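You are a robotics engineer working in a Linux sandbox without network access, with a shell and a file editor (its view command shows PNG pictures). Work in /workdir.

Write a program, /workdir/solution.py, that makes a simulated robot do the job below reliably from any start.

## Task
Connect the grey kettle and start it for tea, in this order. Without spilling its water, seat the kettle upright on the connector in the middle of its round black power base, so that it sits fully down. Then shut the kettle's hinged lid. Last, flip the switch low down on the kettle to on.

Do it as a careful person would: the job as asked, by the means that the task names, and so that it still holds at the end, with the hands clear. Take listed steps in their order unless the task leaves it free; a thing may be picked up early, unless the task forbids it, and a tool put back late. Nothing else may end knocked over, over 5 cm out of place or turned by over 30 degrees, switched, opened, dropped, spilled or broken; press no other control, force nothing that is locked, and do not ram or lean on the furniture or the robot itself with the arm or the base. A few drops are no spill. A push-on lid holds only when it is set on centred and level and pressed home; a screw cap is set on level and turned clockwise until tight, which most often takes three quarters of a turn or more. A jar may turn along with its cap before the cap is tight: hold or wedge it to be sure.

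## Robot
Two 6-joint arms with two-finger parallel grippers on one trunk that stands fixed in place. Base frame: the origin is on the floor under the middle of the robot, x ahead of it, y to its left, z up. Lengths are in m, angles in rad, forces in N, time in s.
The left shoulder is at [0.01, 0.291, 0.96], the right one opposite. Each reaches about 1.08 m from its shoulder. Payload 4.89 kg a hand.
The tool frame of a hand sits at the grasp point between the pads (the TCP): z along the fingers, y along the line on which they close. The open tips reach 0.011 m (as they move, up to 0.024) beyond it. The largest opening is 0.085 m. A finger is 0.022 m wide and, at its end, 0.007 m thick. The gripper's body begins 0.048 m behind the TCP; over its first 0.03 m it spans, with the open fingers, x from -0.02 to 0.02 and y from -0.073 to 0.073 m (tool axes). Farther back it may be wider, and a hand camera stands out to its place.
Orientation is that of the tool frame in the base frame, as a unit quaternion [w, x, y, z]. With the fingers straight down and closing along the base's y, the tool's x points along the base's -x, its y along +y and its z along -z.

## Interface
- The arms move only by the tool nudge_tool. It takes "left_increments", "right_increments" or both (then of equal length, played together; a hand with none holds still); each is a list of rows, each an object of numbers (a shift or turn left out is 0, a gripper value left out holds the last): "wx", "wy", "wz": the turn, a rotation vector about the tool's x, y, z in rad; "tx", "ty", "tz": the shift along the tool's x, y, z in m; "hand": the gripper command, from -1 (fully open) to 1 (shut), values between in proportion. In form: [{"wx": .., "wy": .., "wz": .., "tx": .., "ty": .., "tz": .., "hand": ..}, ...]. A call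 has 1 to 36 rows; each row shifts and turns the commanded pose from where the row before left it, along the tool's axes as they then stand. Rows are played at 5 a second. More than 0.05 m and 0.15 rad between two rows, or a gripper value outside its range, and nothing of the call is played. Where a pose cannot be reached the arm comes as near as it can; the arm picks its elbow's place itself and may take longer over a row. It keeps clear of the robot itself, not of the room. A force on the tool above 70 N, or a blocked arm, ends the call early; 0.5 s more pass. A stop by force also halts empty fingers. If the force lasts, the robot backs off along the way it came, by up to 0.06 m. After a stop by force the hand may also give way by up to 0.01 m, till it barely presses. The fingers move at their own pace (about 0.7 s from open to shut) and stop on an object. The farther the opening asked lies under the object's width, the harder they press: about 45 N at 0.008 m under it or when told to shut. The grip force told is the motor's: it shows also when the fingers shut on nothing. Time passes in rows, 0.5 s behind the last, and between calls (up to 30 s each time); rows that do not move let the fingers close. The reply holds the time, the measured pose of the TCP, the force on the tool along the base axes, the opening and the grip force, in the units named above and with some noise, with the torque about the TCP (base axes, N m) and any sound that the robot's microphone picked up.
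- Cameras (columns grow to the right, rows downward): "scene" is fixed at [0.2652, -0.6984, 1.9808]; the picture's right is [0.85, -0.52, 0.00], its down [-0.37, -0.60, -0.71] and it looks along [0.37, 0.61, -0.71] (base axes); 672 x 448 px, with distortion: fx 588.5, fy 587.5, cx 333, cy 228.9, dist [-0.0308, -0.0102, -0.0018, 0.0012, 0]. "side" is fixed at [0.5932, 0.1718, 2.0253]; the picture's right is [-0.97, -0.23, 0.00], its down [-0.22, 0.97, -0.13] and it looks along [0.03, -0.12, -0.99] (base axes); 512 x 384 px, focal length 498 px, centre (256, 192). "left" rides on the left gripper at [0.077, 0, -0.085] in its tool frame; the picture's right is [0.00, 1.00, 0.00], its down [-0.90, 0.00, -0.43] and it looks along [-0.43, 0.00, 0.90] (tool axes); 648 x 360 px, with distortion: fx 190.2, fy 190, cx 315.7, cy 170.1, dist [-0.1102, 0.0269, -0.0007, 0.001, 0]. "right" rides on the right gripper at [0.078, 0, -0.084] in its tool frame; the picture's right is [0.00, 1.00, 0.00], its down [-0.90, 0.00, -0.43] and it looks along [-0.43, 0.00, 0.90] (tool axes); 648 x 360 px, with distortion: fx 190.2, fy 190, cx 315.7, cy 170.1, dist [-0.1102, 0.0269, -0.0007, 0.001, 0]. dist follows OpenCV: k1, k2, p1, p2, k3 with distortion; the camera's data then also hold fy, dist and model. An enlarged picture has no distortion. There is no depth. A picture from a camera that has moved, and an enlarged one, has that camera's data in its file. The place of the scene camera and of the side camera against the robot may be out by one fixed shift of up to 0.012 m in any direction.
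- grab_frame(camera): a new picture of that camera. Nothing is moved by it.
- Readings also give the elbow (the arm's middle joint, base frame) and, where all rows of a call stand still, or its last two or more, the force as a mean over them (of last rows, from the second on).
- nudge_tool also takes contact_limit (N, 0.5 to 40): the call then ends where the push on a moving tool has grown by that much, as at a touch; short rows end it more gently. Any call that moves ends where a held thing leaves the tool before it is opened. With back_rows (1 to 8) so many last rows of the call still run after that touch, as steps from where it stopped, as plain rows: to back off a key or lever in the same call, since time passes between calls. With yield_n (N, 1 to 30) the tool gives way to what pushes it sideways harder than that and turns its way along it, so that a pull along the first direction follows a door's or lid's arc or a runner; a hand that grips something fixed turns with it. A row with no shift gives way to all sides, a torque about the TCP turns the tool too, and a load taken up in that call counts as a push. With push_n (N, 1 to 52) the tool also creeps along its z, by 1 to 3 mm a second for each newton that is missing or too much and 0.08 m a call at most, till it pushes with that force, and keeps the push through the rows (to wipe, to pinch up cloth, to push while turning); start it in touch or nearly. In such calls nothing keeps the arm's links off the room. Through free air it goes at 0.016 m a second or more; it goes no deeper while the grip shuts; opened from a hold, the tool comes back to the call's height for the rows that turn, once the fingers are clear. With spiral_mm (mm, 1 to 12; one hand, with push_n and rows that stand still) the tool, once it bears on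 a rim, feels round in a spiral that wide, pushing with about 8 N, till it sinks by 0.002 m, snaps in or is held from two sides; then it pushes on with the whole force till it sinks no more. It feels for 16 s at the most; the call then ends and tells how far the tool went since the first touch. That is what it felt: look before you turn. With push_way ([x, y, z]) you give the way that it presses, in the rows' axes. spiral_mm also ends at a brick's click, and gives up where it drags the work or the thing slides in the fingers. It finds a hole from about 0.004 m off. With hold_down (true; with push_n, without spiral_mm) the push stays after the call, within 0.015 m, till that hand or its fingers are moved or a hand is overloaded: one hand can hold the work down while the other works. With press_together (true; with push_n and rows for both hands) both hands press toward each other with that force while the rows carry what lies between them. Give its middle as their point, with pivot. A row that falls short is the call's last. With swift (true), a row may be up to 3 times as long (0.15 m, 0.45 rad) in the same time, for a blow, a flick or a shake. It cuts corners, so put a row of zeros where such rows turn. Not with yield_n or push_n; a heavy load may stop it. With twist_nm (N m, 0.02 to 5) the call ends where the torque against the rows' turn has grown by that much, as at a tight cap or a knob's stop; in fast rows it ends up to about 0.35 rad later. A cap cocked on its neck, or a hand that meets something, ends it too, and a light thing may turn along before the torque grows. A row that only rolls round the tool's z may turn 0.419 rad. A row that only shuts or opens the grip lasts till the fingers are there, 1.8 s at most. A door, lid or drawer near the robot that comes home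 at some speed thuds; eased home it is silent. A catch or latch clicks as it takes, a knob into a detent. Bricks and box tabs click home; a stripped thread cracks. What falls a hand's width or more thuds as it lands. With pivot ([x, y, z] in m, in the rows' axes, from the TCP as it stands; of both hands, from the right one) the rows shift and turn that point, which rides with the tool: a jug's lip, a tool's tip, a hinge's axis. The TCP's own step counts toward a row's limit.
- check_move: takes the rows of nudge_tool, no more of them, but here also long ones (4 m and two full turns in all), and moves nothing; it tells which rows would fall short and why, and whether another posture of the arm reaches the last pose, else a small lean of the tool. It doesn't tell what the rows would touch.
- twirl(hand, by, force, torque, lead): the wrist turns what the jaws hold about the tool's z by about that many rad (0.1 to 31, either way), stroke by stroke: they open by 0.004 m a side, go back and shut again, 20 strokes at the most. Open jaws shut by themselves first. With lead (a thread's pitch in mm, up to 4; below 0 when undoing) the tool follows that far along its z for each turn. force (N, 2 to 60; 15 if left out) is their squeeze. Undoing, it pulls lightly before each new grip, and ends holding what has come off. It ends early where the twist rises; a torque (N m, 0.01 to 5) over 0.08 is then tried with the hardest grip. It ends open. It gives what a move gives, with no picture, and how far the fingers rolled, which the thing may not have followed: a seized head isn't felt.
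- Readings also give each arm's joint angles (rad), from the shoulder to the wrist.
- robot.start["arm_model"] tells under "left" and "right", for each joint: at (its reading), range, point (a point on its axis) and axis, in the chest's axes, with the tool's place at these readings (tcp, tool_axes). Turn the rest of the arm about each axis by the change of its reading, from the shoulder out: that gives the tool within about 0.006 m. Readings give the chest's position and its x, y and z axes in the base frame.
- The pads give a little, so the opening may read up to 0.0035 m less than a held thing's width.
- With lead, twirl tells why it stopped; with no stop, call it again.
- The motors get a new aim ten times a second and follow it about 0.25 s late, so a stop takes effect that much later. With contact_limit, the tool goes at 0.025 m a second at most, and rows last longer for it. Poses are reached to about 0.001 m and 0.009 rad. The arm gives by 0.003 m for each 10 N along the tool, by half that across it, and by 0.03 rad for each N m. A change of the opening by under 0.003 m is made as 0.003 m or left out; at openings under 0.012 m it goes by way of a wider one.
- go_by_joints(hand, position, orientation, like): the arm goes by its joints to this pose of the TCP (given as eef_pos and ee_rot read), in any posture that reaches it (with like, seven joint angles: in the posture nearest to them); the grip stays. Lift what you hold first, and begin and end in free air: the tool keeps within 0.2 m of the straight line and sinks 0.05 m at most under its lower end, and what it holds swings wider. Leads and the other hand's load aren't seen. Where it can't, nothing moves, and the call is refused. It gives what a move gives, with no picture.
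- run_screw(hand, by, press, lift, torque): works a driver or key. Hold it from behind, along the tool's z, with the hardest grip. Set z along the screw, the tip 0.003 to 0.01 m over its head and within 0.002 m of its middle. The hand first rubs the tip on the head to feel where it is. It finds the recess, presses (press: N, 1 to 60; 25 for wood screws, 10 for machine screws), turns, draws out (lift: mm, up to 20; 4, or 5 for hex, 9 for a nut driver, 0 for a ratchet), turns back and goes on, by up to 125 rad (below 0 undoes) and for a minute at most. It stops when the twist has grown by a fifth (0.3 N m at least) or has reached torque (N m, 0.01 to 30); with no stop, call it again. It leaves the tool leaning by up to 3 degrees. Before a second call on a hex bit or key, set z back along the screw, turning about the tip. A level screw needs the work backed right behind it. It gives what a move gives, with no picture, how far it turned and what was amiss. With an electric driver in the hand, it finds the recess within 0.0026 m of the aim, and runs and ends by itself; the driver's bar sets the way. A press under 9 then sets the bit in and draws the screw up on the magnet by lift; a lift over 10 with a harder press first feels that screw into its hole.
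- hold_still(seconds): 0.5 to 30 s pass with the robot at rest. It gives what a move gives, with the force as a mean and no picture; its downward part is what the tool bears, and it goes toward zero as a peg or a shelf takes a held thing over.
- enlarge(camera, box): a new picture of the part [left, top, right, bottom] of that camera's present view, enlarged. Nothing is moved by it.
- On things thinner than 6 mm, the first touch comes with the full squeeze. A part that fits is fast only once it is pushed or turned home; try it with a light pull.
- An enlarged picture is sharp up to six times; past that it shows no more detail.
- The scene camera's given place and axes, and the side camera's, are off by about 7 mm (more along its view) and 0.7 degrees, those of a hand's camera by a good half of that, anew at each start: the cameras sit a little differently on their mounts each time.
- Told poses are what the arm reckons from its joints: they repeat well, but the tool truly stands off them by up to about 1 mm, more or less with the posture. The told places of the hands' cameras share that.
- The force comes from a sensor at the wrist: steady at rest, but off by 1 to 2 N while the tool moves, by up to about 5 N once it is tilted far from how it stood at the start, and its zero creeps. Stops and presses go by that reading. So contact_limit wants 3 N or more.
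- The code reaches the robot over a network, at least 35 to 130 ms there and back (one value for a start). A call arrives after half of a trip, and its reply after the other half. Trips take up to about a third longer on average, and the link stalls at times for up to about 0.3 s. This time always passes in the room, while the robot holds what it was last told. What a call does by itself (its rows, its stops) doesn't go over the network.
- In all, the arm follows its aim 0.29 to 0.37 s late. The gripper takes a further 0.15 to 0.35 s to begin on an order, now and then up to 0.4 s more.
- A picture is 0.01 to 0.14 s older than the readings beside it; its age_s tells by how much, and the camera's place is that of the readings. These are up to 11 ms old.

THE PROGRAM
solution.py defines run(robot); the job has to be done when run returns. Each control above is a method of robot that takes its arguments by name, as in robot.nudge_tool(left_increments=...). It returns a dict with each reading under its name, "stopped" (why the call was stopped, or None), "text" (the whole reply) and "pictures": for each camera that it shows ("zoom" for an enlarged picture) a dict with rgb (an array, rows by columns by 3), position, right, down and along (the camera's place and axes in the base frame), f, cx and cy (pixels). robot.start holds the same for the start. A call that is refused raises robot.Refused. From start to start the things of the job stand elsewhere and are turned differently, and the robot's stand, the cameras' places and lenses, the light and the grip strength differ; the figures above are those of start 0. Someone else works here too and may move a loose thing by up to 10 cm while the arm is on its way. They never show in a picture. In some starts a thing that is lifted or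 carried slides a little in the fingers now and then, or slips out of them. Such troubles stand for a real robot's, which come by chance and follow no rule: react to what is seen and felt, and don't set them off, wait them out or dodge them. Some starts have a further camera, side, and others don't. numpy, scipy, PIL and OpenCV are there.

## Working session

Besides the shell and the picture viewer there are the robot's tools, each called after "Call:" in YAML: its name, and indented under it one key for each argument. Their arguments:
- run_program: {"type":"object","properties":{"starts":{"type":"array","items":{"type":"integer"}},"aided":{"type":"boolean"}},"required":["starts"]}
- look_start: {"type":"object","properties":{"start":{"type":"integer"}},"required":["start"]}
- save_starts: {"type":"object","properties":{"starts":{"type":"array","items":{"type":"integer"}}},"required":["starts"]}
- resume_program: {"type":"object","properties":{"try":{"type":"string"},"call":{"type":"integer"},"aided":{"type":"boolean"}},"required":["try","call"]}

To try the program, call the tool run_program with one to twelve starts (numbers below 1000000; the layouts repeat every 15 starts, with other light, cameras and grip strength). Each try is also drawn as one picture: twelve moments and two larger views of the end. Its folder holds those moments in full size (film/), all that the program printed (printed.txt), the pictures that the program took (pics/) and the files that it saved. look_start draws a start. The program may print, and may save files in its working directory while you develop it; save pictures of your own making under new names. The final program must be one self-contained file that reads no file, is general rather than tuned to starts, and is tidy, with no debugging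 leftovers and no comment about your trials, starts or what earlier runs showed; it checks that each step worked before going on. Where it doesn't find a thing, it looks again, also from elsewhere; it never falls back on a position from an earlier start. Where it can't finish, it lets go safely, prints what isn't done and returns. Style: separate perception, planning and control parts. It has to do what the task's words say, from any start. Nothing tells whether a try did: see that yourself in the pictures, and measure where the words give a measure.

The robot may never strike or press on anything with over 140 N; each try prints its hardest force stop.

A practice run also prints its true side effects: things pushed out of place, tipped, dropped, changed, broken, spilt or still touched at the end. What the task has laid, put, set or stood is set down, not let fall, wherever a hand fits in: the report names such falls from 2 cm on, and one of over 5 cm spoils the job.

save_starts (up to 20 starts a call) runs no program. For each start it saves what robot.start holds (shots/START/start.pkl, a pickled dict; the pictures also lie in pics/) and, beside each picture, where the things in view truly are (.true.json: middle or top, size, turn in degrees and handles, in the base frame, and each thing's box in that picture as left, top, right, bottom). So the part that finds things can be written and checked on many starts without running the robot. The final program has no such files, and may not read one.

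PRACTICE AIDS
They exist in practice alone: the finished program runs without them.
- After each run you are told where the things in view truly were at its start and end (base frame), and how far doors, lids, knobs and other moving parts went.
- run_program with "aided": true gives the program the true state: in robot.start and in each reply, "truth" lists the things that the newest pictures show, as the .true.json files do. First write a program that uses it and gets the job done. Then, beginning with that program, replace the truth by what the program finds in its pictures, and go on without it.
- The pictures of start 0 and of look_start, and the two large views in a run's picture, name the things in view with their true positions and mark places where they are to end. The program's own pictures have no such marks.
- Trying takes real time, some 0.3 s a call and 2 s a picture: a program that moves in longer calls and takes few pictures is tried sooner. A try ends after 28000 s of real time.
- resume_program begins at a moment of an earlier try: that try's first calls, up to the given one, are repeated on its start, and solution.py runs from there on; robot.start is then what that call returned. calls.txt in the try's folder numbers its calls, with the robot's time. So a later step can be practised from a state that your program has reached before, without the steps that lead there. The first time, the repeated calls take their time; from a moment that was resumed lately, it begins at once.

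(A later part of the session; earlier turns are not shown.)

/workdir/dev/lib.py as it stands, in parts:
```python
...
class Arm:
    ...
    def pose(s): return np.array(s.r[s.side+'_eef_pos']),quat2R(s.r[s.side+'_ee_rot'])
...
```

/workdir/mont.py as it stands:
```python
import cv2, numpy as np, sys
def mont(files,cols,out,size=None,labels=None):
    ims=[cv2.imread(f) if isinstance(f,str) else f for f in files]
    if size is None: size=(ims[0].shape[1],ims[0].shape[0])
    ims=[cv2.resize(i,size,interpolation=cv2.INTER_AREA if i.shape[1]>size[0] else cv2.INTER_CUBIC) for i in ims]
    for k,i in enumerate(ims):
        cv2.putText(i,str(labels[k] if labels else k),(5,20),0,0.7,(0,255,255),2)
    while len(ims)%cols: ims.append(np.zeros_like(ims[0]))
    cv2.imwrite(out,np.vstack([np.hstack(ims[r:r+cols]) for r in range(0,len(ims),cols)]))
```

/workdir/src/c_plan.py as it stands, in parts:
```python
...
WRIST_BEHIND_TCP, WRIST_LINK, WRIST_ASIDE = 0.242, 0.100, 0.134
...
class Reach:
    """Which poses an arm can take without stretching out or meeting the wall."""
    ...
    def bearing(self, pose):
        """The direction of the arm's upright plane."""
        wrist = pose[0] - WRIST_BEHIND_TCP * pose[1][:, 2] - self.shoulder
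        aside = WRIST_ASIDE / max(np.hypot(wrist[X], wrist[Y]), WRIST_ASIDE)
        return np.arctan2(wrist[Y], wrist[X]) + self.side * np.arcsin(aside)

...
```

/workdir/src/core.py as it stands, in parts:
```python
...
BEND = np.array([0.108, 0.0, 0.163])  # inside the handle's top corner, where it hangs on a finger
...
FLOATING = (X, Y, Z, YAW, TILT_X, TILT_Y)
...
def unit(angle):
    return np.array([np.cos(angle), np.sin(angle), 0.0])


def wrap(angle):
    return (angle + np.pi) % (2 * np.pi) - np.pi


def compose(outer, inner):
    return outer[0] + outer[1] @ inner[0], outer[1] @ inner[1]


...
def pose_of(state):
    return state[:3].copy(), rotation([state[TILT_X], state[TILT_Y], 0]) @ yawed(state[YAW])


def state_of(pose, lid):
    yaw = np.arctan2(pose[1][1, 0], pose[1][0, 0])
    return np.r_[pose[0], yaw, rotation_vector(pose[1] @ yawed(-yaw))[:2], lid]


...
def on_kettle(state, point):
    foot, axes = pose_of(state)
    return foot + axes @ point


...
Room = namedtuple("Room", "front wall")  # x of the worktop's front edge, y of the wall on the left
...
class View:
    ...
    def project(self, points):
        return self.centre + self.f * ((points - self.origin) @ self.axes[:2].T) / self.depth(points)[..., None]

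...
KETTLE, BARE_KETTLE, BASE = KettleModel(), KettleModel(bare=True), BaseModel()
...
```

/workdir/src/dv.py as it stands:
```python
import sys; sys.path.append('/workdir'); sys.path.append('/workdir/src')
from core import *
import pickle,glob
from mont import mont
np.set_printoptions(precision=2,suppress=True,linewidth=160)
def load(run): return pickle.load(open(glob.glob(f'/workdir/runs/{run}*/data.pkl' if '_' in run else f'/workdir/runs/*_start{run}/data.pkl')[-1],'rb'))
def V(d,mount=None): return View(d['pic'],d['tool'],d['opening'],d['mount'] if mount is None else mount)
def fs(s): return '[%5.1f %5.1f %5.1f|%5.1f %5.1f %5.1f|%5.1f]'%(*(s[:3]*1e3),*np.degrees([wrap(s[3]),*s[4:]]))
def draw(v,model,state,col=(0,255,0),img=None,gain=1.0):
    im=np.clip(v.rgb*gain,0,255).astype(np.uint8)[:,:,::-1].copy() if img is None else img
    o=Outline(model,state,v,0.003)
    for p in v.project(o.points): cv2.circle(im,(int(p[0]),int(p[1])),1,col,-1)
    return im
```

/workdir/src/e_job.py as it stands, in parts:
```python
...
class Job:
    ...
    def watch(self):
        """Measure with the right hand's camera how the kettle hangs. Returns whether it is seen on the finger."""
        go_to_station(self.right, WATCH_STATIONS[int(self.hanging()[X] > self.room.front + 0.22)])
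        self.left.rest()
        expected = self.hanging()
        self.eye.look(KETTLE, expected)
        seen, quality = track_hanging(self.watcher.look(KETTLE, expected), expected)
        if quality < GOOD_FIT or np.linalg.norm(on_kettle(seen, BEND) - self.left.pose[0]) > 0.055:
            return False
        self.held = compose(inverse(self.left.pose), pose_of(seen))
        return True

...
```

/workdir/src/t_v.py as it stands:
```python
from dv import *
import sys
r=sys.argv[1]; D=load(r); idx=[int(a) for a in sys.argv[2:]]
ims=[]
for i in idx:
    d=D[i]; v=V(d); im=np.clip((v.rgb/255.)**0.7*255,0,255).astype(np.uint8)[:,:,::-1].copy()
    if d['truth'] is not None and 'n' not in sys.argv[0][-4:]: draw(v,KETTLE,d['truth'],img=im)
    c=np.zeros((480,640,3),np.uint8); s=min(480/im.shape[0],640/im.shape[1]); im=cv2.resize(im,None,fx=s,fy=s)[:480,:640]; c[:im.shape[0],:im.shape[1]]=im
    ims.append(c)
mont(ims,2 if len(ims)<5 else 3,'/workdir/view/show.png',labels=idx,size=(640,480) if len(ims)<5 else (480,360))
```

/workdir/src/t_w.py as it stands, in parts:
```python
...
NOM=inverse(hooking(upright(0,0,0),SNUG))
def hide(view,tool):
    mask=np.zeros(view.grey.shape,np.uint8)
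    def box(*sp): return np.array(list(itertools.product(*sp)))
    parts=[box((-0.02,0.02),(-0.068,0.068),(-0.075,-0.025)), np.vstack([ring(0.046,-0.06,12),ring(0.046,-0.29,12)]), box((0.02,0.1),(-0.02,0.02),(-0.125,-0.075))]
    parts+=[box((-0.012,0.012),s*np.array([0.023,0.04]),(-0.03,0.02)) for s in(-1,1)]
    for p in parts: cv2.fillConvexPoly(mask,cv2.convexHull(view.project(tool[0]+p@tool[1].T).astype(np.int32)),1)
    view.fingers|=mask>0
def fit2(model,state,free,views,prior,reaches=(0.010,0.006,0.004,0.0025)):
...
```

Call:
run_program:
  starts: [172,160,162,164,171,165]
  aided: true

```text
start 172: the program ran to its end; ended at 949 s after 701 calls; force stops 0; side effects: none; picture: runs/029_start172/film.png
truly, at the start (base frame, m): kettle middle [0.475, 0.04, 0.998], turned -86.0 degrees; kettle base middle [0.95, 0.255, 0.911], turned 96.0 degrees; kettle lid middle [0.477, 0.018, 1.156], turned to 82.0 degrees (shut 0.0, open 82.0); kettle switch middle [0.38, 0.009, 0.922], turned to 0.0 degrees (shut 0.0, open 14.0)
truly, at the end (base frame, m): kettle middle [0.937, 0.232, 1.014], turned -128.0 degrees; kettle base middle [0.959, 0.259, 0.911], turned 89.0 degrees; kettle lid middle [0.954, 0.254, 1.115], turned to -0.0 degrees (shut 0.0, open 82.0); kettle switch middle [0.847, 0.273, 0.929], turned to 14.0 degrees (shut 0.0, open 14.0)
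truly, parts that move: kettle lid turns from 0 (shut) to 82 (open) degrees: 82 at the start, -0 to 82 on the way, -0 at the end; kettle switch turns from 0 (shut) to 14 (open) degrees: 0 at the start, 0 to 14 on the way, 14 at the end; toaster lever slides from 0 (shut) to 76 (open) mm: -0 at the start, -0 to -0 on the way, -0 at the end; sandwich press switch turns from -7 (shut) to 7 (open) degrees: -7 at the start, -7 to -7 on the way, -7 at the end; sandwich press lid turns from 0 (shut) to 100 (open) degrees: -0 at the start, -0 to -0 on the way, -0 at the end; kitchen scale tare button slides from 0 (shut) to 2 (open) mm: -0 at the start, -0 to -0 on the way, -0 at the end; top drawer slides from 0 (shut) to 475 (open) mm: 0 at the start, 0 to 0 on the way, 0 at the end; toaster browning dial turns from 0 (shut) to 250 (open) degrees: 100 at the start, 100 to 100 on the way, 100 at the end
The kettle is seated, shut and on.

start 160: the program ran to its end; ended at 883 s after 574 calls; force stops 0; side effects: none; picture: runs/029_start160/film.png
truly, at the start (base frame, m): kettle middle [0.59, 0.108, 0.998], turned 110.0 degrees; kettle base middle [0.969, 0.219, 0.911], turned 83.0 degrees; kettle lid middle [0.582, 0.129, 1.156], turned to 82.0 degrees (shut 0.0, open 82.0); kettle switch middle [0.673, 0.164, 0.922], turned to 0.0 degrees (shut 0.0, open 14.0)
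truly, at the end (base frame, m): kettle middle [0.953, 0.197, 1.014], turned -132.0 degrees; kettle base middle [0.975, 0.222, 0.911], turned 78.0 degrees; kettle lid middle [0.972, 0.218, 1.115], turned to -0.0 degrees (shut 0.0, open 82.0); kettle switch middle [0.866, 0.244, 0.929], turned to 14.0 degrees (shut 0.0, open 14.0)
truly, parts that move: kettle lid turns from 0 (shut) to 82 (open) degrees: 82 at the start, -0 to 82 on the way, -0 at the end; kettle switch turns from 0 (shut) to 14 (open) degrees: 0 at the start, 0 to 14 on the way, 14 at the end; toaster lever slides from 0 (shut) to 76 (open) mm: -0 at the start, -0 to -0 on the way, -0 at the end; toaster browning dial turns from 0 (shut) to 250 (open) degrees: 100 at the start, 100 to 100 on the way, 100 at the end; sandwich press lid turns from 0 (shut) to 100 (open) degrees: -0 at the start, -0 to -0 on the way, -0 at the end; top drawer slides from 0 (shut) to 475 (open) mm: 0 at the start, 0 to 0 on the way, 0 at the end; sandwich press switch turns from -7 (shut) to 7 (open) degrees: -7 at the start, -7 to -7 on the way, -7 at the end; kitchen scale tare button slides from 0 (shut) to 2 (open) mm: -0 at the start, -0 to -0 on the way, -0 at the end
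The kettle is seated, shut and on.

start 162: the program ran to its end; ended at 324 s after 184 calls; force stops 0; side effects: none; picture: runs/029_start162/film.png
truly, at the start (base frame, m): kettle middle [0.62, 0.19, 0.998], turned -7.0 degrees; kettle base middle [1.05, 0.24, 0.911], turned -67.0 degrees; kettle lid middle [0.642, 0.188, 1.156], turned to 82.0 degrees (shut 0.0, open 82.0); kettle switch middle [0.633, 0.091, 0.922], turned to 0.0 degrees (shut 0.0, open 14.0)
truly, at the end (base frame, m): kettle middle [1.03, 0.218, 1.014], turned -130.0 degrees; kettle base middle [1.05, 0.24, 0.911], turned -67.0 degrees; kettle lid middle [1.048, 0.239, 1.115], turned to -0.0 degrees (shut 0.0, open 82.0); kettle switch middle [0.942, 0.261, 0.929], turned to 14.0 degrees (shut 0.0, open 14.0)
truly, parts that move: kettle lid turns from 0 (shut) to 82 (open) degrees: 82 at the start, -0 to 82 on the way, -0 at the end; kettle switch turns from 0 (shut) to 14 (open) degrees: 0 at the start, 0 to 14 on the way, 14 at the end; toaster lever slides from 0 (shut) to 76 (open) mm: -0 at the start, -0 to -0 on the way, -0 at the end; toaster browning dial turns from 0 (shut) to 250 (open) degrees: 100 at the start, 100 to 100 on the way, 100 at the end; sandwich press lid turns from 0 (shut) to 100 (open) degrees: -0 at the start, -0 to -0 on the way, -0 at the end; sandwich press switch turns from -7 (shut) to 7 (open) degrees: -7 at the start, -7 to -7 on the way, -7 at the end; toaster cancel button slides from 0 (shut) to 2 (open) mm: -0 at the start, -0 to -0 on the way, -0 at the end
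The kettle is seated, shut and on.

start 164: the program ran to its end; ended at 254 s after 149 calls; force stops 0; side effects: none; picture: runs/029_start164/film.png
truly, at the start (base frame, m): kettle middle [0.552, 0.118, 0.998], turned -121.0 degrees; kettle base middle [0.91, 0.262, 0.911], turned 6.0 degrees; kettle lid middle [0.541, 0.099, 1.156], turned to 82.0 degrees (shut 0.0, open 82.0); kettle switch middle [0.457, 0.147, 0.922], turned to 0.0 degrees (shut 0.0, open 14.0)
truly, at the end (base frame, m): kettle middle [0.894, 0.236, 1.014], turned -122.0 degrees; kettle base middle [0.91, 0.262, 0.911], turned 6.0 degrees; kettle lid middle [0.909, 0.259, 1.115], turned to -0.0 degrees (shut 0.0, open 82.0); kettle switch middle [0.8, 0.266, 0.929], turned to 14.0 degrees (shut 0.0, open 14.0)
truly, parts that move: kettle lid turns from 0 (shut) to 82 (open) degrees: 82 at the start, -0 to 82 on the way, -0 at the end; kettle switch turns from 0 (shut) to 14 (open) degrees: 0 at the start, 0 to 14 on the way, 14 at the end; toaster lever slides from 0 (shut) to 76 (open) mm: -0 at the start, -0 to -0 on the way, -0 at the end; toaster browning dial turns from 0 (shut) to 250 (open) degrees: 100 at the start, 100 to 100 on the way, 100 at the end; sandwich press lid turns from 0 (shut) to 100 (open) degrees: -0 at the start, -0 to -0 on the way, -0 at the end; toaster cancel button slides from 0 (shut) to 2 (open) mm: -0 at the start, -0 to -0 on the way, -0 at the end; sandwich press switch turns from -7 (shut) to 7 (open) degrees: -7 at the start, -7 to -7 on the way, -7 at the end
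The kettle is seated, shut and on.

start 171: the program ran to its end; ended at 296 s after 169 calls; force stops 0; side effects: none; picture: runs/029_start171/film.png
truly, at the start (base frame, m): kettle middle [0.489, 0.04, 0.998], turned -38.0 degrees; kettle base middle [0.867, 0.251, 0.911], turned -116.0 degrees; kettle lid middle [0.506, 0.027, 1.156], turned to 82.0 degrees (shut 0.0, open 82.0); kettle switch middle [0.449, -0.051, 0.922], turned to 0.0 degrees (shut 0.0, open 14.0)
truly, at the end (base frame, m): kettle middle [0.849, 0.227, 1.014], turned -126.0 degrees; kettle base middle [0.867, 0.251, 0.911], turned -116.0 degrees; kettle lid middle [0.866, 0.249, 1.115], turned to -0.0 degrees (shut 0.0, open 82.0); kettle switch middle [0.758, 0.263, 0.929], turned to 14.0 degrees (shut 0.0, open 14.0)
truly, parts that move: kettle lid turns from 0 (shut) to 82 (open) degrees: 82 at the start, -0 to 82 on the way, -0 at the end; kettle switch turns from 0 (shut) to 14 (open) degrees: 0 at the start, 0 to 14 on the way, 14 at the end; toaster lever slides from 0 (shut) to 76 (open) mm: -0 at the start, -0 to -0 on the way, -0 at the end; sandwich press switch turns from -7 (shut) to 7 (open) degrees: -7 at the start, -7 to -7 on the way, -7 at the end; sandwich press lid turns from 0 (shut) to 100 (open) degrees: -0 at the start, -0 to -0 on the way, -0 at the end; top drawer slides from 0 (shut) to 475 (open) mm: 0 at the start, 0 to 0 on the way, 0 at the end; toaster browning dial turns from 0 (shut) to 250 (open) degrees: 100 at the start, 100 to 100 on the way, 100 at the end; toaster cancel button slides from 0 (shut) to 2 (open) mm: -0 at the start, -0 to -0 on the way, -0 at the end
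The kettle is seated, shut and on.

start 165: the program ran to its end; ended at 314 s after 199 calls; force stops 0; side effects: none; picture: runs/029_start165/film.png
truly, at the start (base frame, m): kettle middle [0.604, -0.012, 0.998], turned 163.0 degrees; kettle base middle [0.974, 0.189, 0.911], turned 50.0 degrees; kettle lid middle [0.583, -0.006, 1.156], turned to 82.0 degrees (shut 0.0, open 82.0); kettle switch middle [0.609, 0.087, 0.922], turned to 0.0 degrees (shut 0.0, open 14.0)
truly, at the end (base frame, m): kettle middle [0.948, 0.17, 1.014], turned -142.0 degrees; kettle base middle [0.978, 0.192, 0.911], turned 44.0 degrees; kettle lid middle [0.971, 0.187, 1.115], turned to -0.0 degrees (shut 0.0, open 82.0); kettle switch middle [0.871, 0.231, 0.929], turned to 14.0 degrees (shut 0.0, open 14.0)
truly, parts that move: kettle lid turns from 0 (shut) to 82 (open) degrees: 82 at the start, -0 to 82 on the way, -0 at the end; kettle switch turns from 0 (shut) to 14 (open) degrees: 0 at the start, 0 to 14 on the way, 14 at the end; sandwich press switch turns from -7 (shut) to 7 (open) degrees: -7 at the start, -7 to -7 on the way, -7 at the end; sandwich press lid turns from 0 (shut) to 100 (open) degrees: -0 at the start, -0 to -0 on the way, -0 at the end; kitchen scale tare button slides from 0 (shut) to 2 (open) mm: -0 at the start, -0 to -0 on the way, -0 at the end; top drawer slides from 0 (shut) to 475 (open) mm: 0 at the start, 0 to 0 on the way, 0 at the end; toaster lever slides from 0 (shut) to 76 (open) mm: -0 at the start, -0 to -0 on the way, -0 at the end; toaster browning dial turns from 0 (shut) to 250 (open) degrees: 100 at the start, 100 to 100 on the way, 100 at the end
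The kettle is seated, shut and on.
```

```bash
cd /workdir; cat runs/029_start172/printed.txt | head; sed -n '/lower_into/,$p' runs/029_start172/log.txt | sed 's/track_hanging/TH/; s/|82.0\]/]/; s/blind\[[^]]*\]//' | cut -c1-150 | head -64; grep -vE "track_|stop:" runs/029_start172/log.txt | cut -c1-110 | sed -n '14,60p'
```

```text
The kettle is seated, shut and on.
201.4 lower_into_dish
207.2    TH [942.8 259.5 940.3|-115.2 1.3 0.8] q0.73 err[-1.5 -2.5 2.8|-1.0 -0.1 0.3|0.2] #38  w13.1 F[ -1.7  -1.1 -12.1] tw5.5 o53.2
212.8    TH [946.2 255.5 939.7|-113.5 0.3 0.6] q0.70 err[-1.1 -2.4 2.2|-0.7 -0.3 0.1|0.2] #40  w12.6 F[ -1.5  -1.1 -12.7] tw8.7 o53.2
218.3    TH [949.4 251.4 941.3|-113.9 -0.4 -0.4] q0.66 err[1.1 -5.3 3.5|-2.0 -0.8 -0.5|0.2] #42  w12.6 F[ -1.   -1.8 -12.8] tw10.2 o52.8
232.4    stop: stopped in row 3 (left hand): the arm was blocked (forearm on something outside); the commanded pose F [-3.2, 0.5, -13.4]
239.3    stop: stopped in row 3 (left hand): the arm was blocked (forearm on something outside); the commanded pose F [-3.3, 0.8, -15.2]
244.9    stop: stopped in row 3 (left hand): the arm was blocked (forearm on something outside); the commanded pose F [-2.2, 1.0, -13.1]
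251.4    stop: stopped in row 3 (left hand): the arm was blocked (forearm on something outside); the commanded pose F [-2.4, 0.6, -13.9]
258.1    stop: stopped in row 3 (left hand): the arm was blocked (forearm on something outside); the commanded pose F [-2.2, 2.0, -13.1]
264.8    stop: stopped in row 3 (left hand): the arm was blocked (forearm on something outside); the commanded pose F [-2.9, 1.1, -13.5]
271.5    stop: stopped in row 3 (left hand): the arm was blocked (forearm on something outside); the commanded pose F [-1.4, 1.2, -14.7]
276.4    TH [952.5 255.9 947.2|-109.5 0.3 -3.3] q0.73 err[-1.5 -2.6 2.2|-1.0 -0.3 0.3|0.1] #44  w13.5 F[  0.1  -1.2 -13.1] tw9.9 o52.4
282.0    TH [957.3 254.2 937.8|-111.0 -0.0 -1.0] q0.69 err[-2.3 -2.0 3.3|-0.7 -0.0 0.2|0.1] #46  w11.8 F[ -1.1  -1.6 -12.3] tw13.7 o52.0
282.0 lower_into_dish
289.8    TH [959.4 212.4 939.8|-115.8 -1.0 -1.1] q0.69 err[-4.0 -2.6 2.6|-0.9 -0.2 0.8|0.1] #48  w12.2 F[ -0.1   1.6 -13.8] tw12.0 o52.0
295.8    TH [955.8 211.1 928.3|-118.7 -1.5 -0.3] q0.72 err[-4.7 -4.2 2.0|-1.0 -0.6 1.0|0.1] #50  w13.7 F[ 1.4  1.2 -9.4] tw8.5 o52.0
302.7    TH [957.4 251.6 928.0|-118.9 0.1 -2.0] q0.71 err[-1.1 -2.8 3.4|-0.8 -0.2 -0.0|0.1] #52  w14.9 F[ -0.5  -2.7 -13.8] tw5.9 o52.0
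308.1    TH [954.0 247.5 928.2|-121.9 -0.9 -0.0] q0.71 err[-4.6 -4.2 2.2|-0.8 -0.7 1.1|0.1] #54  w14.3 F[  0.1  -1.7 -14.1] tw4.9 o52.0
313.5    TH [957.2 252.4 929.6|-122.8 0.0 -1.7] q0.73 err[-0.4 -2.3 3.9|-0.3 -0.2 -0.5|0.1] #56  w14.8 F[  0.4  -2.6 -14.1] tw2.3 o52.0
329.0    TH [954.9 251.9 921.9|-123.1 1.2 -1.5] q0.74 err[-4.7 -4.0 2.0|-0.5 -0.7 0.9|0.1] #58  w8.8 F[-0.5 -6.7  4.8] tw1.5 o51.6
335.2    TH [956.7 250.6 928.6|-124.4 -1.4 0.3] q0.71 err[-4.5 -4.4 2.6|-0.8 -0.7 0.8|0.1] #60  w14.9 F[ -0.1  -1.7 -13.5] tw1.1 o51.6
340.6    TH [961.0 250.2 940.2|-125.0 -0.0 -0.9] q0.70 err[-2.5 -2.2 2.8|-0.4 -0.3 0.4|0.1] #62  w14.9 F[  0.1  -1.2 -14.6] tw-0.4 o51.6
340.6 lower_into_dish
348.0    TH [941.3 203.7 940.0|-124.5 -0.4 2.5] q0.72 err[-8.8 -6.7 0.1|-1.3 -1.5 2.6|0.1] #64  w13.4 F[  0.3  -0.3 -13.9] tw-0.8 o51.6
353.4    TH [940.3 207.6 941.3|-122.6 0.6 -0.6] q0.72 err[-5.7 -4.5 1.3|-0.8 -0.8 1.6|0.1] #66  w13.7 F[  0.   -0.9 -13.8] tw-0.4 o51.6
359.1    TH [941.2 202.9 928.5|-123.7 -0.7 3.1] q0.70 err[-11.9 -7.0 -1.4|-1.2 -1.6 3.7|0.1] #68  w15.8 F[-5.6  5.  -3.8] tw1.5 o51.6
365.3    TH [940.6 211.9 935.5|-120.1 1.1 0.1] q0.72 err[-8.6 -5.2 -1.7|-1.2 -1.2 3.1|0.1] #70  w16.7 F[4.8 8.8 5.7] tw0.8 o51.2
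370.4    TH [939.5 211.7 931.7|-119.9 -0.0 -0.2] q0.72 err[-7.8 -5.1 -0.8|-1.2 -1.2 2.6|0.1] #72  w18.3 F[ 2.4 10.1  9.9] tw4.0 o51.2
372.4    stop: stopped in row 5 (left hand): the force on the tool changed by as much as was asked; the commanded p F [-2.3, 1.4, -10.8]
375.9    TH [937.7 219.4 925.8|-118.8 0.4 -0.1] q0.71 err[-7.2 -5.4 -0.5|-0.9 -1.2 2.2|0.2] #74  w14.0 F[ -0.1  -0.2 -10.8] tw4.1 o51.2
382.9    TH [958.3 253.4 930.9|-119.1 0.9 -2.6] q0.73 err[-1.6 -2.8 3.2|-0.7 -0.2 0.1|0.2] #76  w15.2 F[ -0.6  -2.3 -13.5] tw5.4 o51.2
388.4    TH [964.2 247.9 927.5|-122.3 -1.1 -0.2] q0.70 err[-4.2 -4.1 2.1|-1.0 -0.7 1.0|0.2] #78  w14.1 F[ -0.4  -2.  -13.8] tw4.9 o51.2
394.1    TH [961.2 249.6 930.7|-124.8 -0.2 -2.3] q0.75 err[-1.4 -1.5 3.4|-0.1 0.0 -0.1|0.2] #80  w14.0 F[ -0.   -1.7 -13.6] tw1.8 o51.2
399.3    TH [959.5 247.7 928.4|-125.3 -0.5 0.7] q0.71 err[-3.3 -3.3 2.5|-0.7 -0.4 0.7|0.2] #82  w14.3 F[ -0.5  -1.3 -13.8] tw-0.7 o51.2
404.9    TH [959.0 250.2 929.4|-127.4 -0.2 -1.6] q0.77 err[-0.9 -1.3 3.0|-0.1 -0.0 0.1|0.2] #84  w13.8 F[  0.2  -1.7 -13.4] tw-1.1 o51.2
419.4    TH [952.8 249.1 918.5|-128.6 -0.3 0.9] q0.74 err[-4.4 -2.8 2.2|0.1 -0.8 0.8|0.2] #86  w9.3 F[-2.1 -2.4  0.8] tw-3.5 o48.8
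420.6    stop: stopped in row 2 (left hand): the held thing left the tool; the commanded pose is now the measured o F [-2.1, 1.6, -0.1]
424.2    TH [950.3 248.1 917.9|-128.8 -0.7 1.6] q0.76 err[-5.8 -3.9 2.1|-0.2 -0.7 1.2|0.2] #88  w5.1 F[-0.7 -1.   0.5] tw-4.4 o50.8
424.2 let_go
426.6    stop: stopped in row 7 (left hand): the held thing left the tool; the commanded pose is now the measured o F [-2.0, 1.7, 0.7]
439.7    left at [956.3 251.6 915.9|-128.9 0.0 0.1|81.8]
439.7 inspect
454.3    track_kettle [958.5 249.8 916.2|-129.6 -0.2 -0.1|82.9] q0.85 err[2.2 -1.8 0.3|-0.8 -0.2 -0.2|1.1] #90
454.3 carry_off_base
454.3 hook
484.9    TH [958.3 242.3 939.9|-129.5 -2.7 1.3|82.9] q0.73 err[-0.7 -2.1 2.1|-0.5 -0.3 0.5|1.1] #92  w13.6 F[  0.6  -0.2 -14.3] tw-0.0 o50.8
490.3    TH [959.5 241.0 939.9|-130.3 -0.2 -0.1|82.9] q0.76 err[-0.6 -1.4 2.1|-0.2 -0.3 0.4|1.1] #94  w13.5 F[ -0.   -0.5 -14.1] tw-0.2 o50.8
490.3 put_back
495.4    TH [957.5 246.8 939.9|-130.9 -0.7 -0.0|82.9] q0.75 err[-3.4 -2.6 2.4|-0.2 -0.4 0.8|1.1] #96  w13.8 F[  0.3  -0.8 -14.3] tw-0.8 o50.8
504.9    TH [842.3 252.9 941.0|-130.3 1.1 -0.4|82.9] q0.72 err[-0.6 -0.9 2.9|0.4 0.1 -0.2|1.1] #98  w12.9 F[ 0.3 -0.6 -7.9] tw-1.4 o50.8
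514.2    TH [721.6 251.0 935.1|-129.0 0.7 0.3|82.9] q0.77 err[-0.5 -1.7 1.5|0.0 -0.1 0.1|1.1] #100  w13.2 F[ 0.8 -0.8 -7.4] tw-0.6 o50.8
523.3    TH [604.6 250.1 923.5|-122.7 0.2 0.2|82.9] q0.83 err[0.7 -1.6 2.4|0.5 0.1 -0.4|1.1] #102  w13.3 F[ 0.5  0.3 -8. ] tw0.7 o50.8
534.0    TH [488.2 252.9 918.0|-103.4 -0.4 -0.0|82.9] q0.88 err[1.3 0.7 -1.6|0.3 -0.2 -0.4|1.0] #104  w13.2 F[ 0.1 -0.2 -7.6] tw1.3 o50.4
542.2    TH [489.5 168.3 924.3|-102.3 -0.0 0.3|82.9] q0.88 err[1.0 -2.0 1.0|0.3 -0.2 -0.0|1.0] #106  w12.9 F[ 0.8  0.2 -7.7] tw1.6 o50.4
548.1    TH [489.1 172.5 908.2|-102.2 0.2 0.0|82.9] q0.88 err[1.2 -1.7 0.7|0.6 -0.2 -0.3|1.0] #108  w13.0 F[ 0.7 -0.6 -7.1] tw1.6 o50.4
556.4    stop: stopped in row 3 (left hand): the held thing left the tool; the commanded pose is now the measured o F [-2.3, -0.4, -0.6]
560.0    TH [487.6 174.7 899.6|-100.4 -0.2 -0.2|82.9] q0.88 err[1.3 -1.0 -0.4|0.4 -0.3 -0.3|1.0] #110  w10.7 F[-1.4 -1.3  0.5] tw1.8 o49.1
560.0 let_go
561.9    stop: stopped in row 3 (left hand): the held thing left the tool; the commanded pose is now the measured o F [-2.8, -0.6, -0.8]
574.2    left at [485.4 175.7 900.0|-99.0 0.0 0.1|81.8]
574.2 find_kettle
593.2    search_kettle [486.6 174.7 900.0|-99.2 0.0 0.0] q0.86 err[1.2 -1.1 0.0|-0.2 -0.0 -0.1|0.2] #113
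593.2 carry_to_base
593.2 find_base
 88.9    measure_lane [0.393 0.079]
 88.9    seating_yaw -124.0
 88.9 hook
201.4 lower_into_dish
282.0 lower_into_dish
340.6 lower_into_dish
424.2 let_go
439.7    left at [956.3 251.6 915.9|-128.9 0.0 0.1|81.8]
439.7 inspect
454.3 carry_off_base
454.3 hook
490.3 put_back
560.0 let_go
574.2    left at [485.4 175.7 900.0|-99.0 0.0 0.1|81.8]
574.2 find_kettle
593.2    search_kettle [486.6 174.7 900.0|-99.2 0.0 0.0|82.0] q0.86 err[1.2 -1.1 0.0|-0.2 -0.0 -0.1|0.2] #113
593.2 carry_to_base
593.2 find_base
603.6    search_base [951.9 254. ] q0.58 err [-2.1 -2. ]
608.4    fit [953.6 254.2] q0.98 err [-0.4 -1.8]
609.7    measure_lane [0.382 0.078]
609.7    seating_yaw -124.0
609.7 hook
694.2 lower_into_dish
722.5 lower_into_dish
766.5 lower_into_dish
813.2 lower_into_dish
856.4 let_go
873.3    left at [956.3 256.2 915.9|-128.8 0.0 0.1|81.9]
873.3 inspect
888.0 shut_lid
900.3 inspect
916.1    text: heard: click
918.1 inspect
925.0 switch_on
934.0    text: heard: click
938.0 inspect
945.0    lamp_is_lit True
945.0    lamp_is_lit True
945.0 clear_hands
```

```bash
cd /workdir/src; cat > t_fb.py <<'E'
from dv import *
import sys
np.set_printoptions(precision=3)
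sh=np.array([0.06,0.42,0.96])
def fe(pose,flipped=True):
    R=Reach(sh,Room(0.34,0.592)); b=R.bearing(pose); n=unit(b+np.pi/2)
    link=np.cross(pose[1][:,2],n)*(1 if flipped else -1); w=pose[0]-WRIST_BEHIND_TCP*pose[1][:,2]
    return w, w+WRIST_LINK*link/np.linalg.norm(link)+WRIST_ASIDE*n
if __name__=='__main__':
    D=load(sys.argv[1])
    for i,d in enumerate(D):
        if d['tag']=='watch' and d['side']=='right' and int(sys.argv[2])<=i<=int(sys.argv[3]):
            z=d['left'][1][:,2]; print(i,'%.0f'%d['t'],d['left'][0],'head %.1f pitch %.1f'%(np.degrees(np.arctan2(z[1],z[0])),np.degrees(np.arcsin(z[2]))),*fe(d['left']),fs(d['truth'])[:40])
E
python t_fb.py 029_start172 14 62; sed -n '/ hook/,/lower_into/p' ../runs/029_start172/log.txt | sed 's/track_hanging/TH/; s/|82.0\]/]/; s/blind\[[^]]*\]//' | cut -c1-150 | head -20; python t_v.py 029_start172 42 44 41 43
```

```text
16 125 [ 0.435 -0.042  1.063] head -27.8 pitch -6.1 [0.222 0.07  1.088] [0.324 0.158 1.188] [482.6  66.8 926.2|-115.6  -1.0   0.6| 8
18 130 [ 0.435 -0.043  1.056] head -27.8 pitch -6.5 [0.222 0.069 1.083] [0.325 0.155 1.182] [484.0  67.8 922.0|-115.3   0.1   0.1| 8
20 135 [ 0.431 -0.039  1.056] head -27.8 pitch -6.5 [0.218 0.073 1.083] [0.321 0.16  1.183] [479.9  72.2 921.9|-115.1  -0.1   0.1| 8
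22 144 [0.445 0.048 1.054] head -20.4 pitch -6.8 [0.219 0.131 1.083] [0.31  0.23  1.182] [479.3 163.5 920.1|-108.2  -0.2   0.3| 8
24 152 [0.458 0.137 1.053] head -14.2 pitch -6.6 [0.225 0.196 1.08 ] [0.291 0.313 1.18 ] [484.2 247.9 914.9|-105.1  -3.3   2.0| 8
26 157 [0.454 0.128 1.053] head -13.7 pitch -6.0 [0.22  0.186 1.079] [0.292 0.299 1.178] [482.1 247.7 923.1|-104.3   0.3   0.9| 8
28 168 [0.538 0.147 1.052] head -28.8 pitch -5.6 [0.327 0.263 1.076] [0.349 0.396 1.176] [596.1 255.7 922.7|-118.7   0.6   0.4| 8
30 177 [0.649 0.154 1.064] head -33.8 pitch -5.1 [0.448 0.288 1.086] [0.458 0.422 1.185] [714.8 257.3 934.0|-123.0   0.2   0.1| 8
32 187 [0.766 0.152 1.069] head -33.8 pitch -4.9 [0.566 0.286 1.089] [0.576 0.42  1.189] [828.9 256.4 937.9|-122.2   0.4   0.9| 8
34 196 [0.885 0.151 1.067] head -33.3 pitch -4.1 [0.684 0.283 1.085] [0.693 0.417 1.184] [939.3 261.8 937.4|-117.9   1.2   1.6| 8
36 201 [0.881 0.152 1.067] head -33.4 pitch -1.8 [0.679 0.285 1.074] [0.683 0.419 1.174] [938.2 262.8 938.5|-117.3   1.0  -0.6| 8
38 207 [0.895 0.147 1.065] head -33.6 pitch -1.6 [0.694 0.281 1.072] [0.698 0.415 1.172] [944.3 261.9 937.5|-114.2   1.4   0.5| 8
40 213 [0.901 0.143 1.067] head -33.5 pitch -0.1 [0.699 0.277 1.067] [0.701 0.411 1.167] [947.3 258.0 937.5|-112.8   0.7   0.5| 8
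42 218 [0.903 0.142 1.067] head -33.8 pitch 0.6 [0.702 0.277 1.065] [0.703 0.411 1.165] [948.3 256.7 937.8|-111.8   0.4   0.2| 8
44 276 [0.907 0.141 1.071] head -33.2 pitch 4.4 [0.705 0.273 1.053] [0.698 0.407 1.152] [954.0 258.5 945.0|-108.6   0.6  -3.6| 8
46 282 [0.914 0.141 1.064] head -32.9 pitch 1.9 [0.711 0.273 1.056] [0.71  0.407 1.156] [959.6 256.2 934.6|-110.3   0.0  -1.2| 8
48 290 [0.907 0.105 1.067] head -34.1 pitch 0.8 [0.707 0.241 1.064] [0.715 0.375 1.164] [963.4 215.0 937.2|-114.9  -0.8  -1.9| 8
50 296 [0.9   0.109 1.057] head -34.4 pitch -0.7 [0.701 0.245 1.06 ] [0.71  0.379 1.16 ] [960.5 215.3 926.3|-117.7  -0.9  -1.3| 8
52 303 [0.896 0.146 1.053] head -33.5 pitch -1.7 [0.694 0.279 1.06 ] [0.699 0.413 1.16 ] [958.5 254.4 924.6|-118.1   0.3  -1.9| 8
54 308 [0.893 0.147 1.056] head -33.9 pitch -3.4 [0.692 0.282 1.07 ] [0.7   0.416 1.17 ] [958.6 251.7 926.0|-121.1  -0.2  -1.1| 8
56 314 [0.889 0.151 1.054] head -34.0 pitch -3.7 [0.689 0.286 1.07 ] [0.697 0.42  1.17 ] [957.6 254.8 925.7|-122.5   0.2  -1.3| 8
58 329 [0.888 0.149 1.044] head -33.8 pitch -3.8 [0.687 0.283 1.06 ] [0.696 0.417 1.16 ] [959.6 256.0 919.9|-122.5   1.8  -2.4| 8
60 335 [0.891 0.155 1.057] head -33.8 pitch -4.5 [0.691 0.289 1.076] [0.7   0.423 1.176] [961.2 254.9 926.0|-123.6  -0.7  -0.6| 8
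62 341 [0.891 0.151 1.066] head -33.8 pitch -4.9 [0.691 0.285 1.087] [0.702 0.419 1.186] [963.5 252.4 937.4|-124.6   0.3  -1.3| 8
 88.9 hook
103.5    track_kettle [483.2 71.1 900.0|-118.8 0.0 0.0] q0.88 err[3.1 -1.0 0.1|-1.5 0.1 -0.1|0.2] #14
118.5    stop: stopped in row 7 (left hand): the held thing left the tool; the commanded pose is now the measured o F [-3.9, 0.6, -0.6]
124.8    TH [484.3 65.3 927.0|-114.6 -1.0 0.0] q0.87 err[1.7 -1.5 0.8|1.0 -0.0 -0.5|0.1] #16  w12.9 F[ -0.2  -0.5 -13.7] tw0.0 o50.8
130.1    TH [485.2 66.4 922.3|-114.8 0.1 -0.2] q0.85 err[1.2 -1.3 0.3|0.5 0.0 -0.3|0.1] #18  w13.3 F[  0.1  -0.4 -13.6] tw3.1 o50.8
135.4    TH [481.5 70.6 922.7|-114.7 0.1 -0.2] q0.87 err[1.6 -1.6 0.9|0.3 0.2 -0.3|0.1] #20  w12.9 F[  0.2  -0.6 -14. ] tw3.0 o50.8
143.6    TH [480.1 160.0 922.8|-107.4 -0.1 0.4] q0.86 err[0.9 -3.4 2.8|0.8 0.2 0.0|0.1] #22  w13.2 F[ -0.1  -0.7 -13. ] tw3.1 o50.8
151.9    TH [485.4 248.2 913.1|-104.6 -3.6 1.5] q0.88 err[1.2 0.4 -1.8|0.5 -0.3 -0.5|0.2] #24  w13.0 F[  0.1  -1.3 -13.9] tw3.0 o53.2
157.2    TH [482.8 247.2 922.0|-103.7 0.0 0.5] q0.89 err[0.8 -0.5 -1.1|0.6 -0.3 -0.4|0.2] #26  w13.0 F[  0.7  -0.3 -13.6] tw-0.4 o53.2
168.1    TH [596.8 253.2 925.2|-118.7 0.7 0.0] q0.84 err[0.7 -2.5 2.6|-0.0 0.1 -0.4|0.2] #28  w13.0 F[ -0.2  -0.9 -13.8] tw0.5 o53.2
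177.4    TH [714.9 256.2 935.3|-123.2 0.3 0.2] q0.78 err[0.1 -1.1 1.3|-0.3 0.2 0.0|0.2] #30  w13.2 F[ -0.5  -0.8 -13.7] tw0.6 o53.2
186.7    TH [828.0 253.9 939.3|-122.4 -0.1 1.1] q0.79 err[-0.9 -2.4 1.4|-0.2 -0.5 0.2|0.2] #32  w13.0 F[ -0.7  -0.5 -13.7] tw0.9 o53.2
196.3    TH [936.6 257.8 940.0|-118.9 0.6 2.2] q0.74 err[-2.7 -4.0 2.6|-0.9 -0.6 0.6|0.2] #34  w12.6 F[ -0.8  -1.2 -12.8] tw1.7 o53.2
201.4    TH [934.6 258.6 941.1|-118.2 0.2 0.1] q0.72 err[-3.6 -4.2 2.6|-0.9 -0.7 0.6|0.2] #36  w12.8 F[ -0.6  -1.  -13.1] tw4.7 o53.2
201.4 lower_into_dish
454.3 hook
484.9    TH [958.3 242.3 939.9|-129.5 -2.7 1.3|82.9] q0.73 err[-0.7 -2.1 2.1|-0.5 -0.3 0.5|1.1] #92  w13.6 F[  0.6  -0.2 -14.3] tw-0.0 o50.8
490.3    TH [959.5 241.0 939.9|-130.3 -0.2 -0.1|82.9] q0.76 err[-0.6 -1.4 2.1|-0.2 -0.3 0.4|1.1] #94  w13.5 F[ -0.   -0.5 -14.1] tw-0.2 o50.8
490.3 put_back
495.4    TH [957.5 246.8 939.9|-130.9 -0.7 -0.0|82.9] q0.75 err[-3.4 -2.6 2.4|-0.2 -0.4 0.8|1.1] #96  w13.8 F[  0.3  -0.8 -14.3] tw-0.8 o50.8
```

View /workdir/view/show.png

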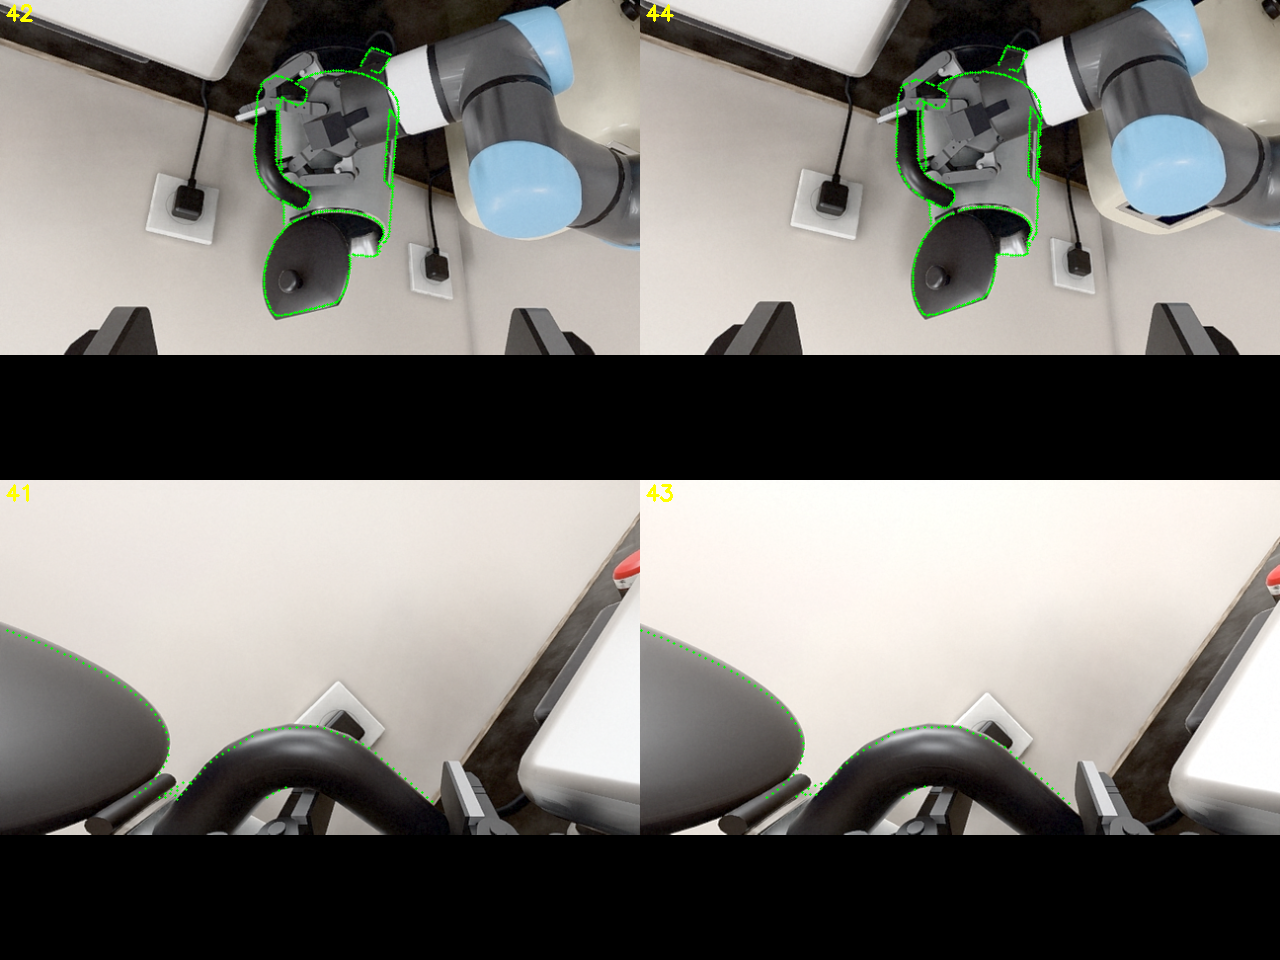

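```bash
cd /workdir/src; cat > t_w2.py <<'E'
from t_w import *
from multiprocessing import Pool
def tight(self, opening):
    mask = np.zeros(self.grey.shape, np.uint8)
    def box(*spans): return list(itertools.product(*spans))
    knuckle=opening/2+0.030
    parts=[box((-0.03,0.018),(-knuckle,knuckle),(-0.026,))+box((-0.03,0.021),(-0.078,0.078),(-0.07,))]
    for side in (-1, 1):
        across = side * (opening / 2 + np.array([-0.002, 0.012]))
        parts.append(box((-0.013, 0.013), across, (-0.03, 0.026 - 0.12 * opening)))
    for part in parts:
        corners = self.tool[0] + np.array(part) @ self.tool[1].T
        cv2.fillConvexPoly(mask, cv2.convexHull(self.project(corners).astype(np.int32)), 1)
    return mask>0
CFG=[('R',0,0,0),('R+a',0,0,20),('RL',1,0,0),('RL+m',1,1,0),('RL+a',1,0,20),('RL+m+a',1,1,20),('RL+m+a60',1,1,60)]
def one(a):
    l,d,seed=a; rng=np.random.default_rng(seed); out=[]
    K0=state_of(compose(d['left'],NOM),0); nb=on_kettle(K0,BEND+[0.0004,0.0047,0.0002]); ax=pose_of(K0)[1]
    e0=d['expect'].copy()
    for name,both,m,n in CFG:
        v=V(d)
        if m: hide(v,d['left'])
        vs=[v]+([V(l)] if both else [])
        k,q=fit2(KETTLE,e0,FLOATING,vs,lambda s:np.tile(0.3*((on_kettle(s,BEND)-nb)@ax)[[0,2]],n))
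        out.append(np.r_[(k-d['truth'])[:3]*1e3,np.degrees(wrap((k-d['truth'])[3:6])),q])
    return out
if __name__=='__main__':
  J=[];tags=[]
  for r in sys.argv[1:]:
    D=load(r); P=[(D[i-1],d) for i,d in enumerate(D) if d['tag']=='watch' and d['side']=='right']
    P=P[::max(1,len(P)//24)]
    J+=[(l,d,i) for i,(l,d) in enumerate(P)]; tags+=[(r,d['truth'][0]>0.75) for l,d in P]
  E=np.array(Pool(8).map(one,J))
  for far in (False,True):
    sel=np.array([t[1]==far for t in tags]); print('far' if far else 'near',sel.sum())
    for j,c in enumerate(CFG):
        e=E[sel,j]; print('  %-9s'%c[0],'mean',e.mean(0).round(1)[:6],'p90',np.percentile(np.abs(e),90,0).round(1)[:6],'max',np.abs(e).max(0).round(1)[:6],'q %.2f..%.2f'%(e[:,6].min(),e[:,6].max()))
E
nproc; OMP_NUM_THREADS=1 python t_w2.py 029_start172 029_start160 029_start162 029_start164 029_start171 029_start165
```

```text
2
near 41
  R         mean [-0.1 -0.4  0.8  0.3 -0.1 -0.2] p90 [1.5 1.7 2.4 0.8 0.4 0.4] max [2.4 3.4 3.3 1.1 0.7 0.5] q 0.72..0.90
  R+a       mean [-0.  -0.3  0.5  0.3 -0.1 -0.2] p90 [1.5 1.5 1.3 0.8 0.3 0.4] max [1.9 2.5 2.6 1.1 0.6 0.6] q 0.76..0.90
  RL        mean [-0.1 -0.4  1.5  0.2  0.2 -0.2] p90 [1.6 1.3 2.1 0.6 0.6 0.4] max [2.  1.9 2.4 0.9 0.6 0.6] q 0.78..0.91
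  RL+m      mean [-0.3 -0.5  1.5  0.3  0.2 -0.1] p90 [1.7 1.4 2.  0.6 0.6 0.3] max [2.9 1.9 2.5 1.2 0.7 0.5] q 0.85..0.97
  RL+a      mean [-0.  -0.3  1.5  0.2  0.2 -0.2] p90 [1.6 1.3 2.  0.6 0.6 0.4] max [1.9 1.9 2.4 0.9 0.7 0.6] q 0.77..0.90
  RL+m+a    mean [-0.2 -0.4  1.5  0.3  0.2 -0.1] p90 [1.6 1.4 2.  0.6 0.6 0.3] max [2.6 1.9 2.4 1.1 0.7 0.5] q 0.85..0.97
  RL+m+a60  mean [-0.1 -0.2  1.4  0.3  0.3 -0.1] p90 [1.6 1.3 1.9 0.6 0.6 0.3] max [1.9 1.9 2.3 1.1 0.7 0.5] q 0.86..0.97
far 54
  R         mean [-2.5 -1.7  1.2 -0.5 -0.4  0.7] p90 [4.9 3.4 3.2 1.  0.7 1.3] max [8.8 6.7 3.6 1.3 1.5 3.1] q 0.67..0.84
  R+a       mean [-2.2 -1.6  1.1 -0.5 -0.4  0.6] p90 [4.5 3.4 2.8 0.9 0.6 1.1] max [8.8 6.5 3.7 1.3 1.4 2.9] q 0.66..0.84
  RL        mean [-0.7 -0.6  1.5 -0.5  0.   0.1] p90 [2.9 1.2 2.1 0.9 0.3 0.5] max [3.9 3.2 2.4 1.3 0.5 1.2] q 0.69..0.83
  RL+m      mean [-0.8 -0.6  1.6 -0.7  0.1  0.1] p90 [3.1 1.3 2.1 1.2 0.3 0.4] max [4.4 2.8 2.2 1.4 0.4 0.8] q 0.79..0.94
  RL+a      mean [-0.5 -0.4  1.5 -0.5  0.1  0. ] p90 [2.4 1.3 2.1 0.9 0.3 0.5] max [3.5 2.9 2.4 1.3 0.4 0.9] q 0.69..0.85
  RL+m+a    mean [-0.4 -0.4  1.6 -0.6  0.1 -0. ] p90 [2.8 1.2 2.1 1.2 0.4 0.5] max [3.6 2.5 2.3 1.3 0.5 0.7] q 0.80..0.94
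  RL+m+a60  mean [ 0.3 -0.1  1.6 -0.6  0.2 -0.2] p90 [2.3 1.4 2.1 1.1 0.4 0.7] max [3.3 2.4 2.6 1.4 0.6 1. ] q 0.79..0.94
```

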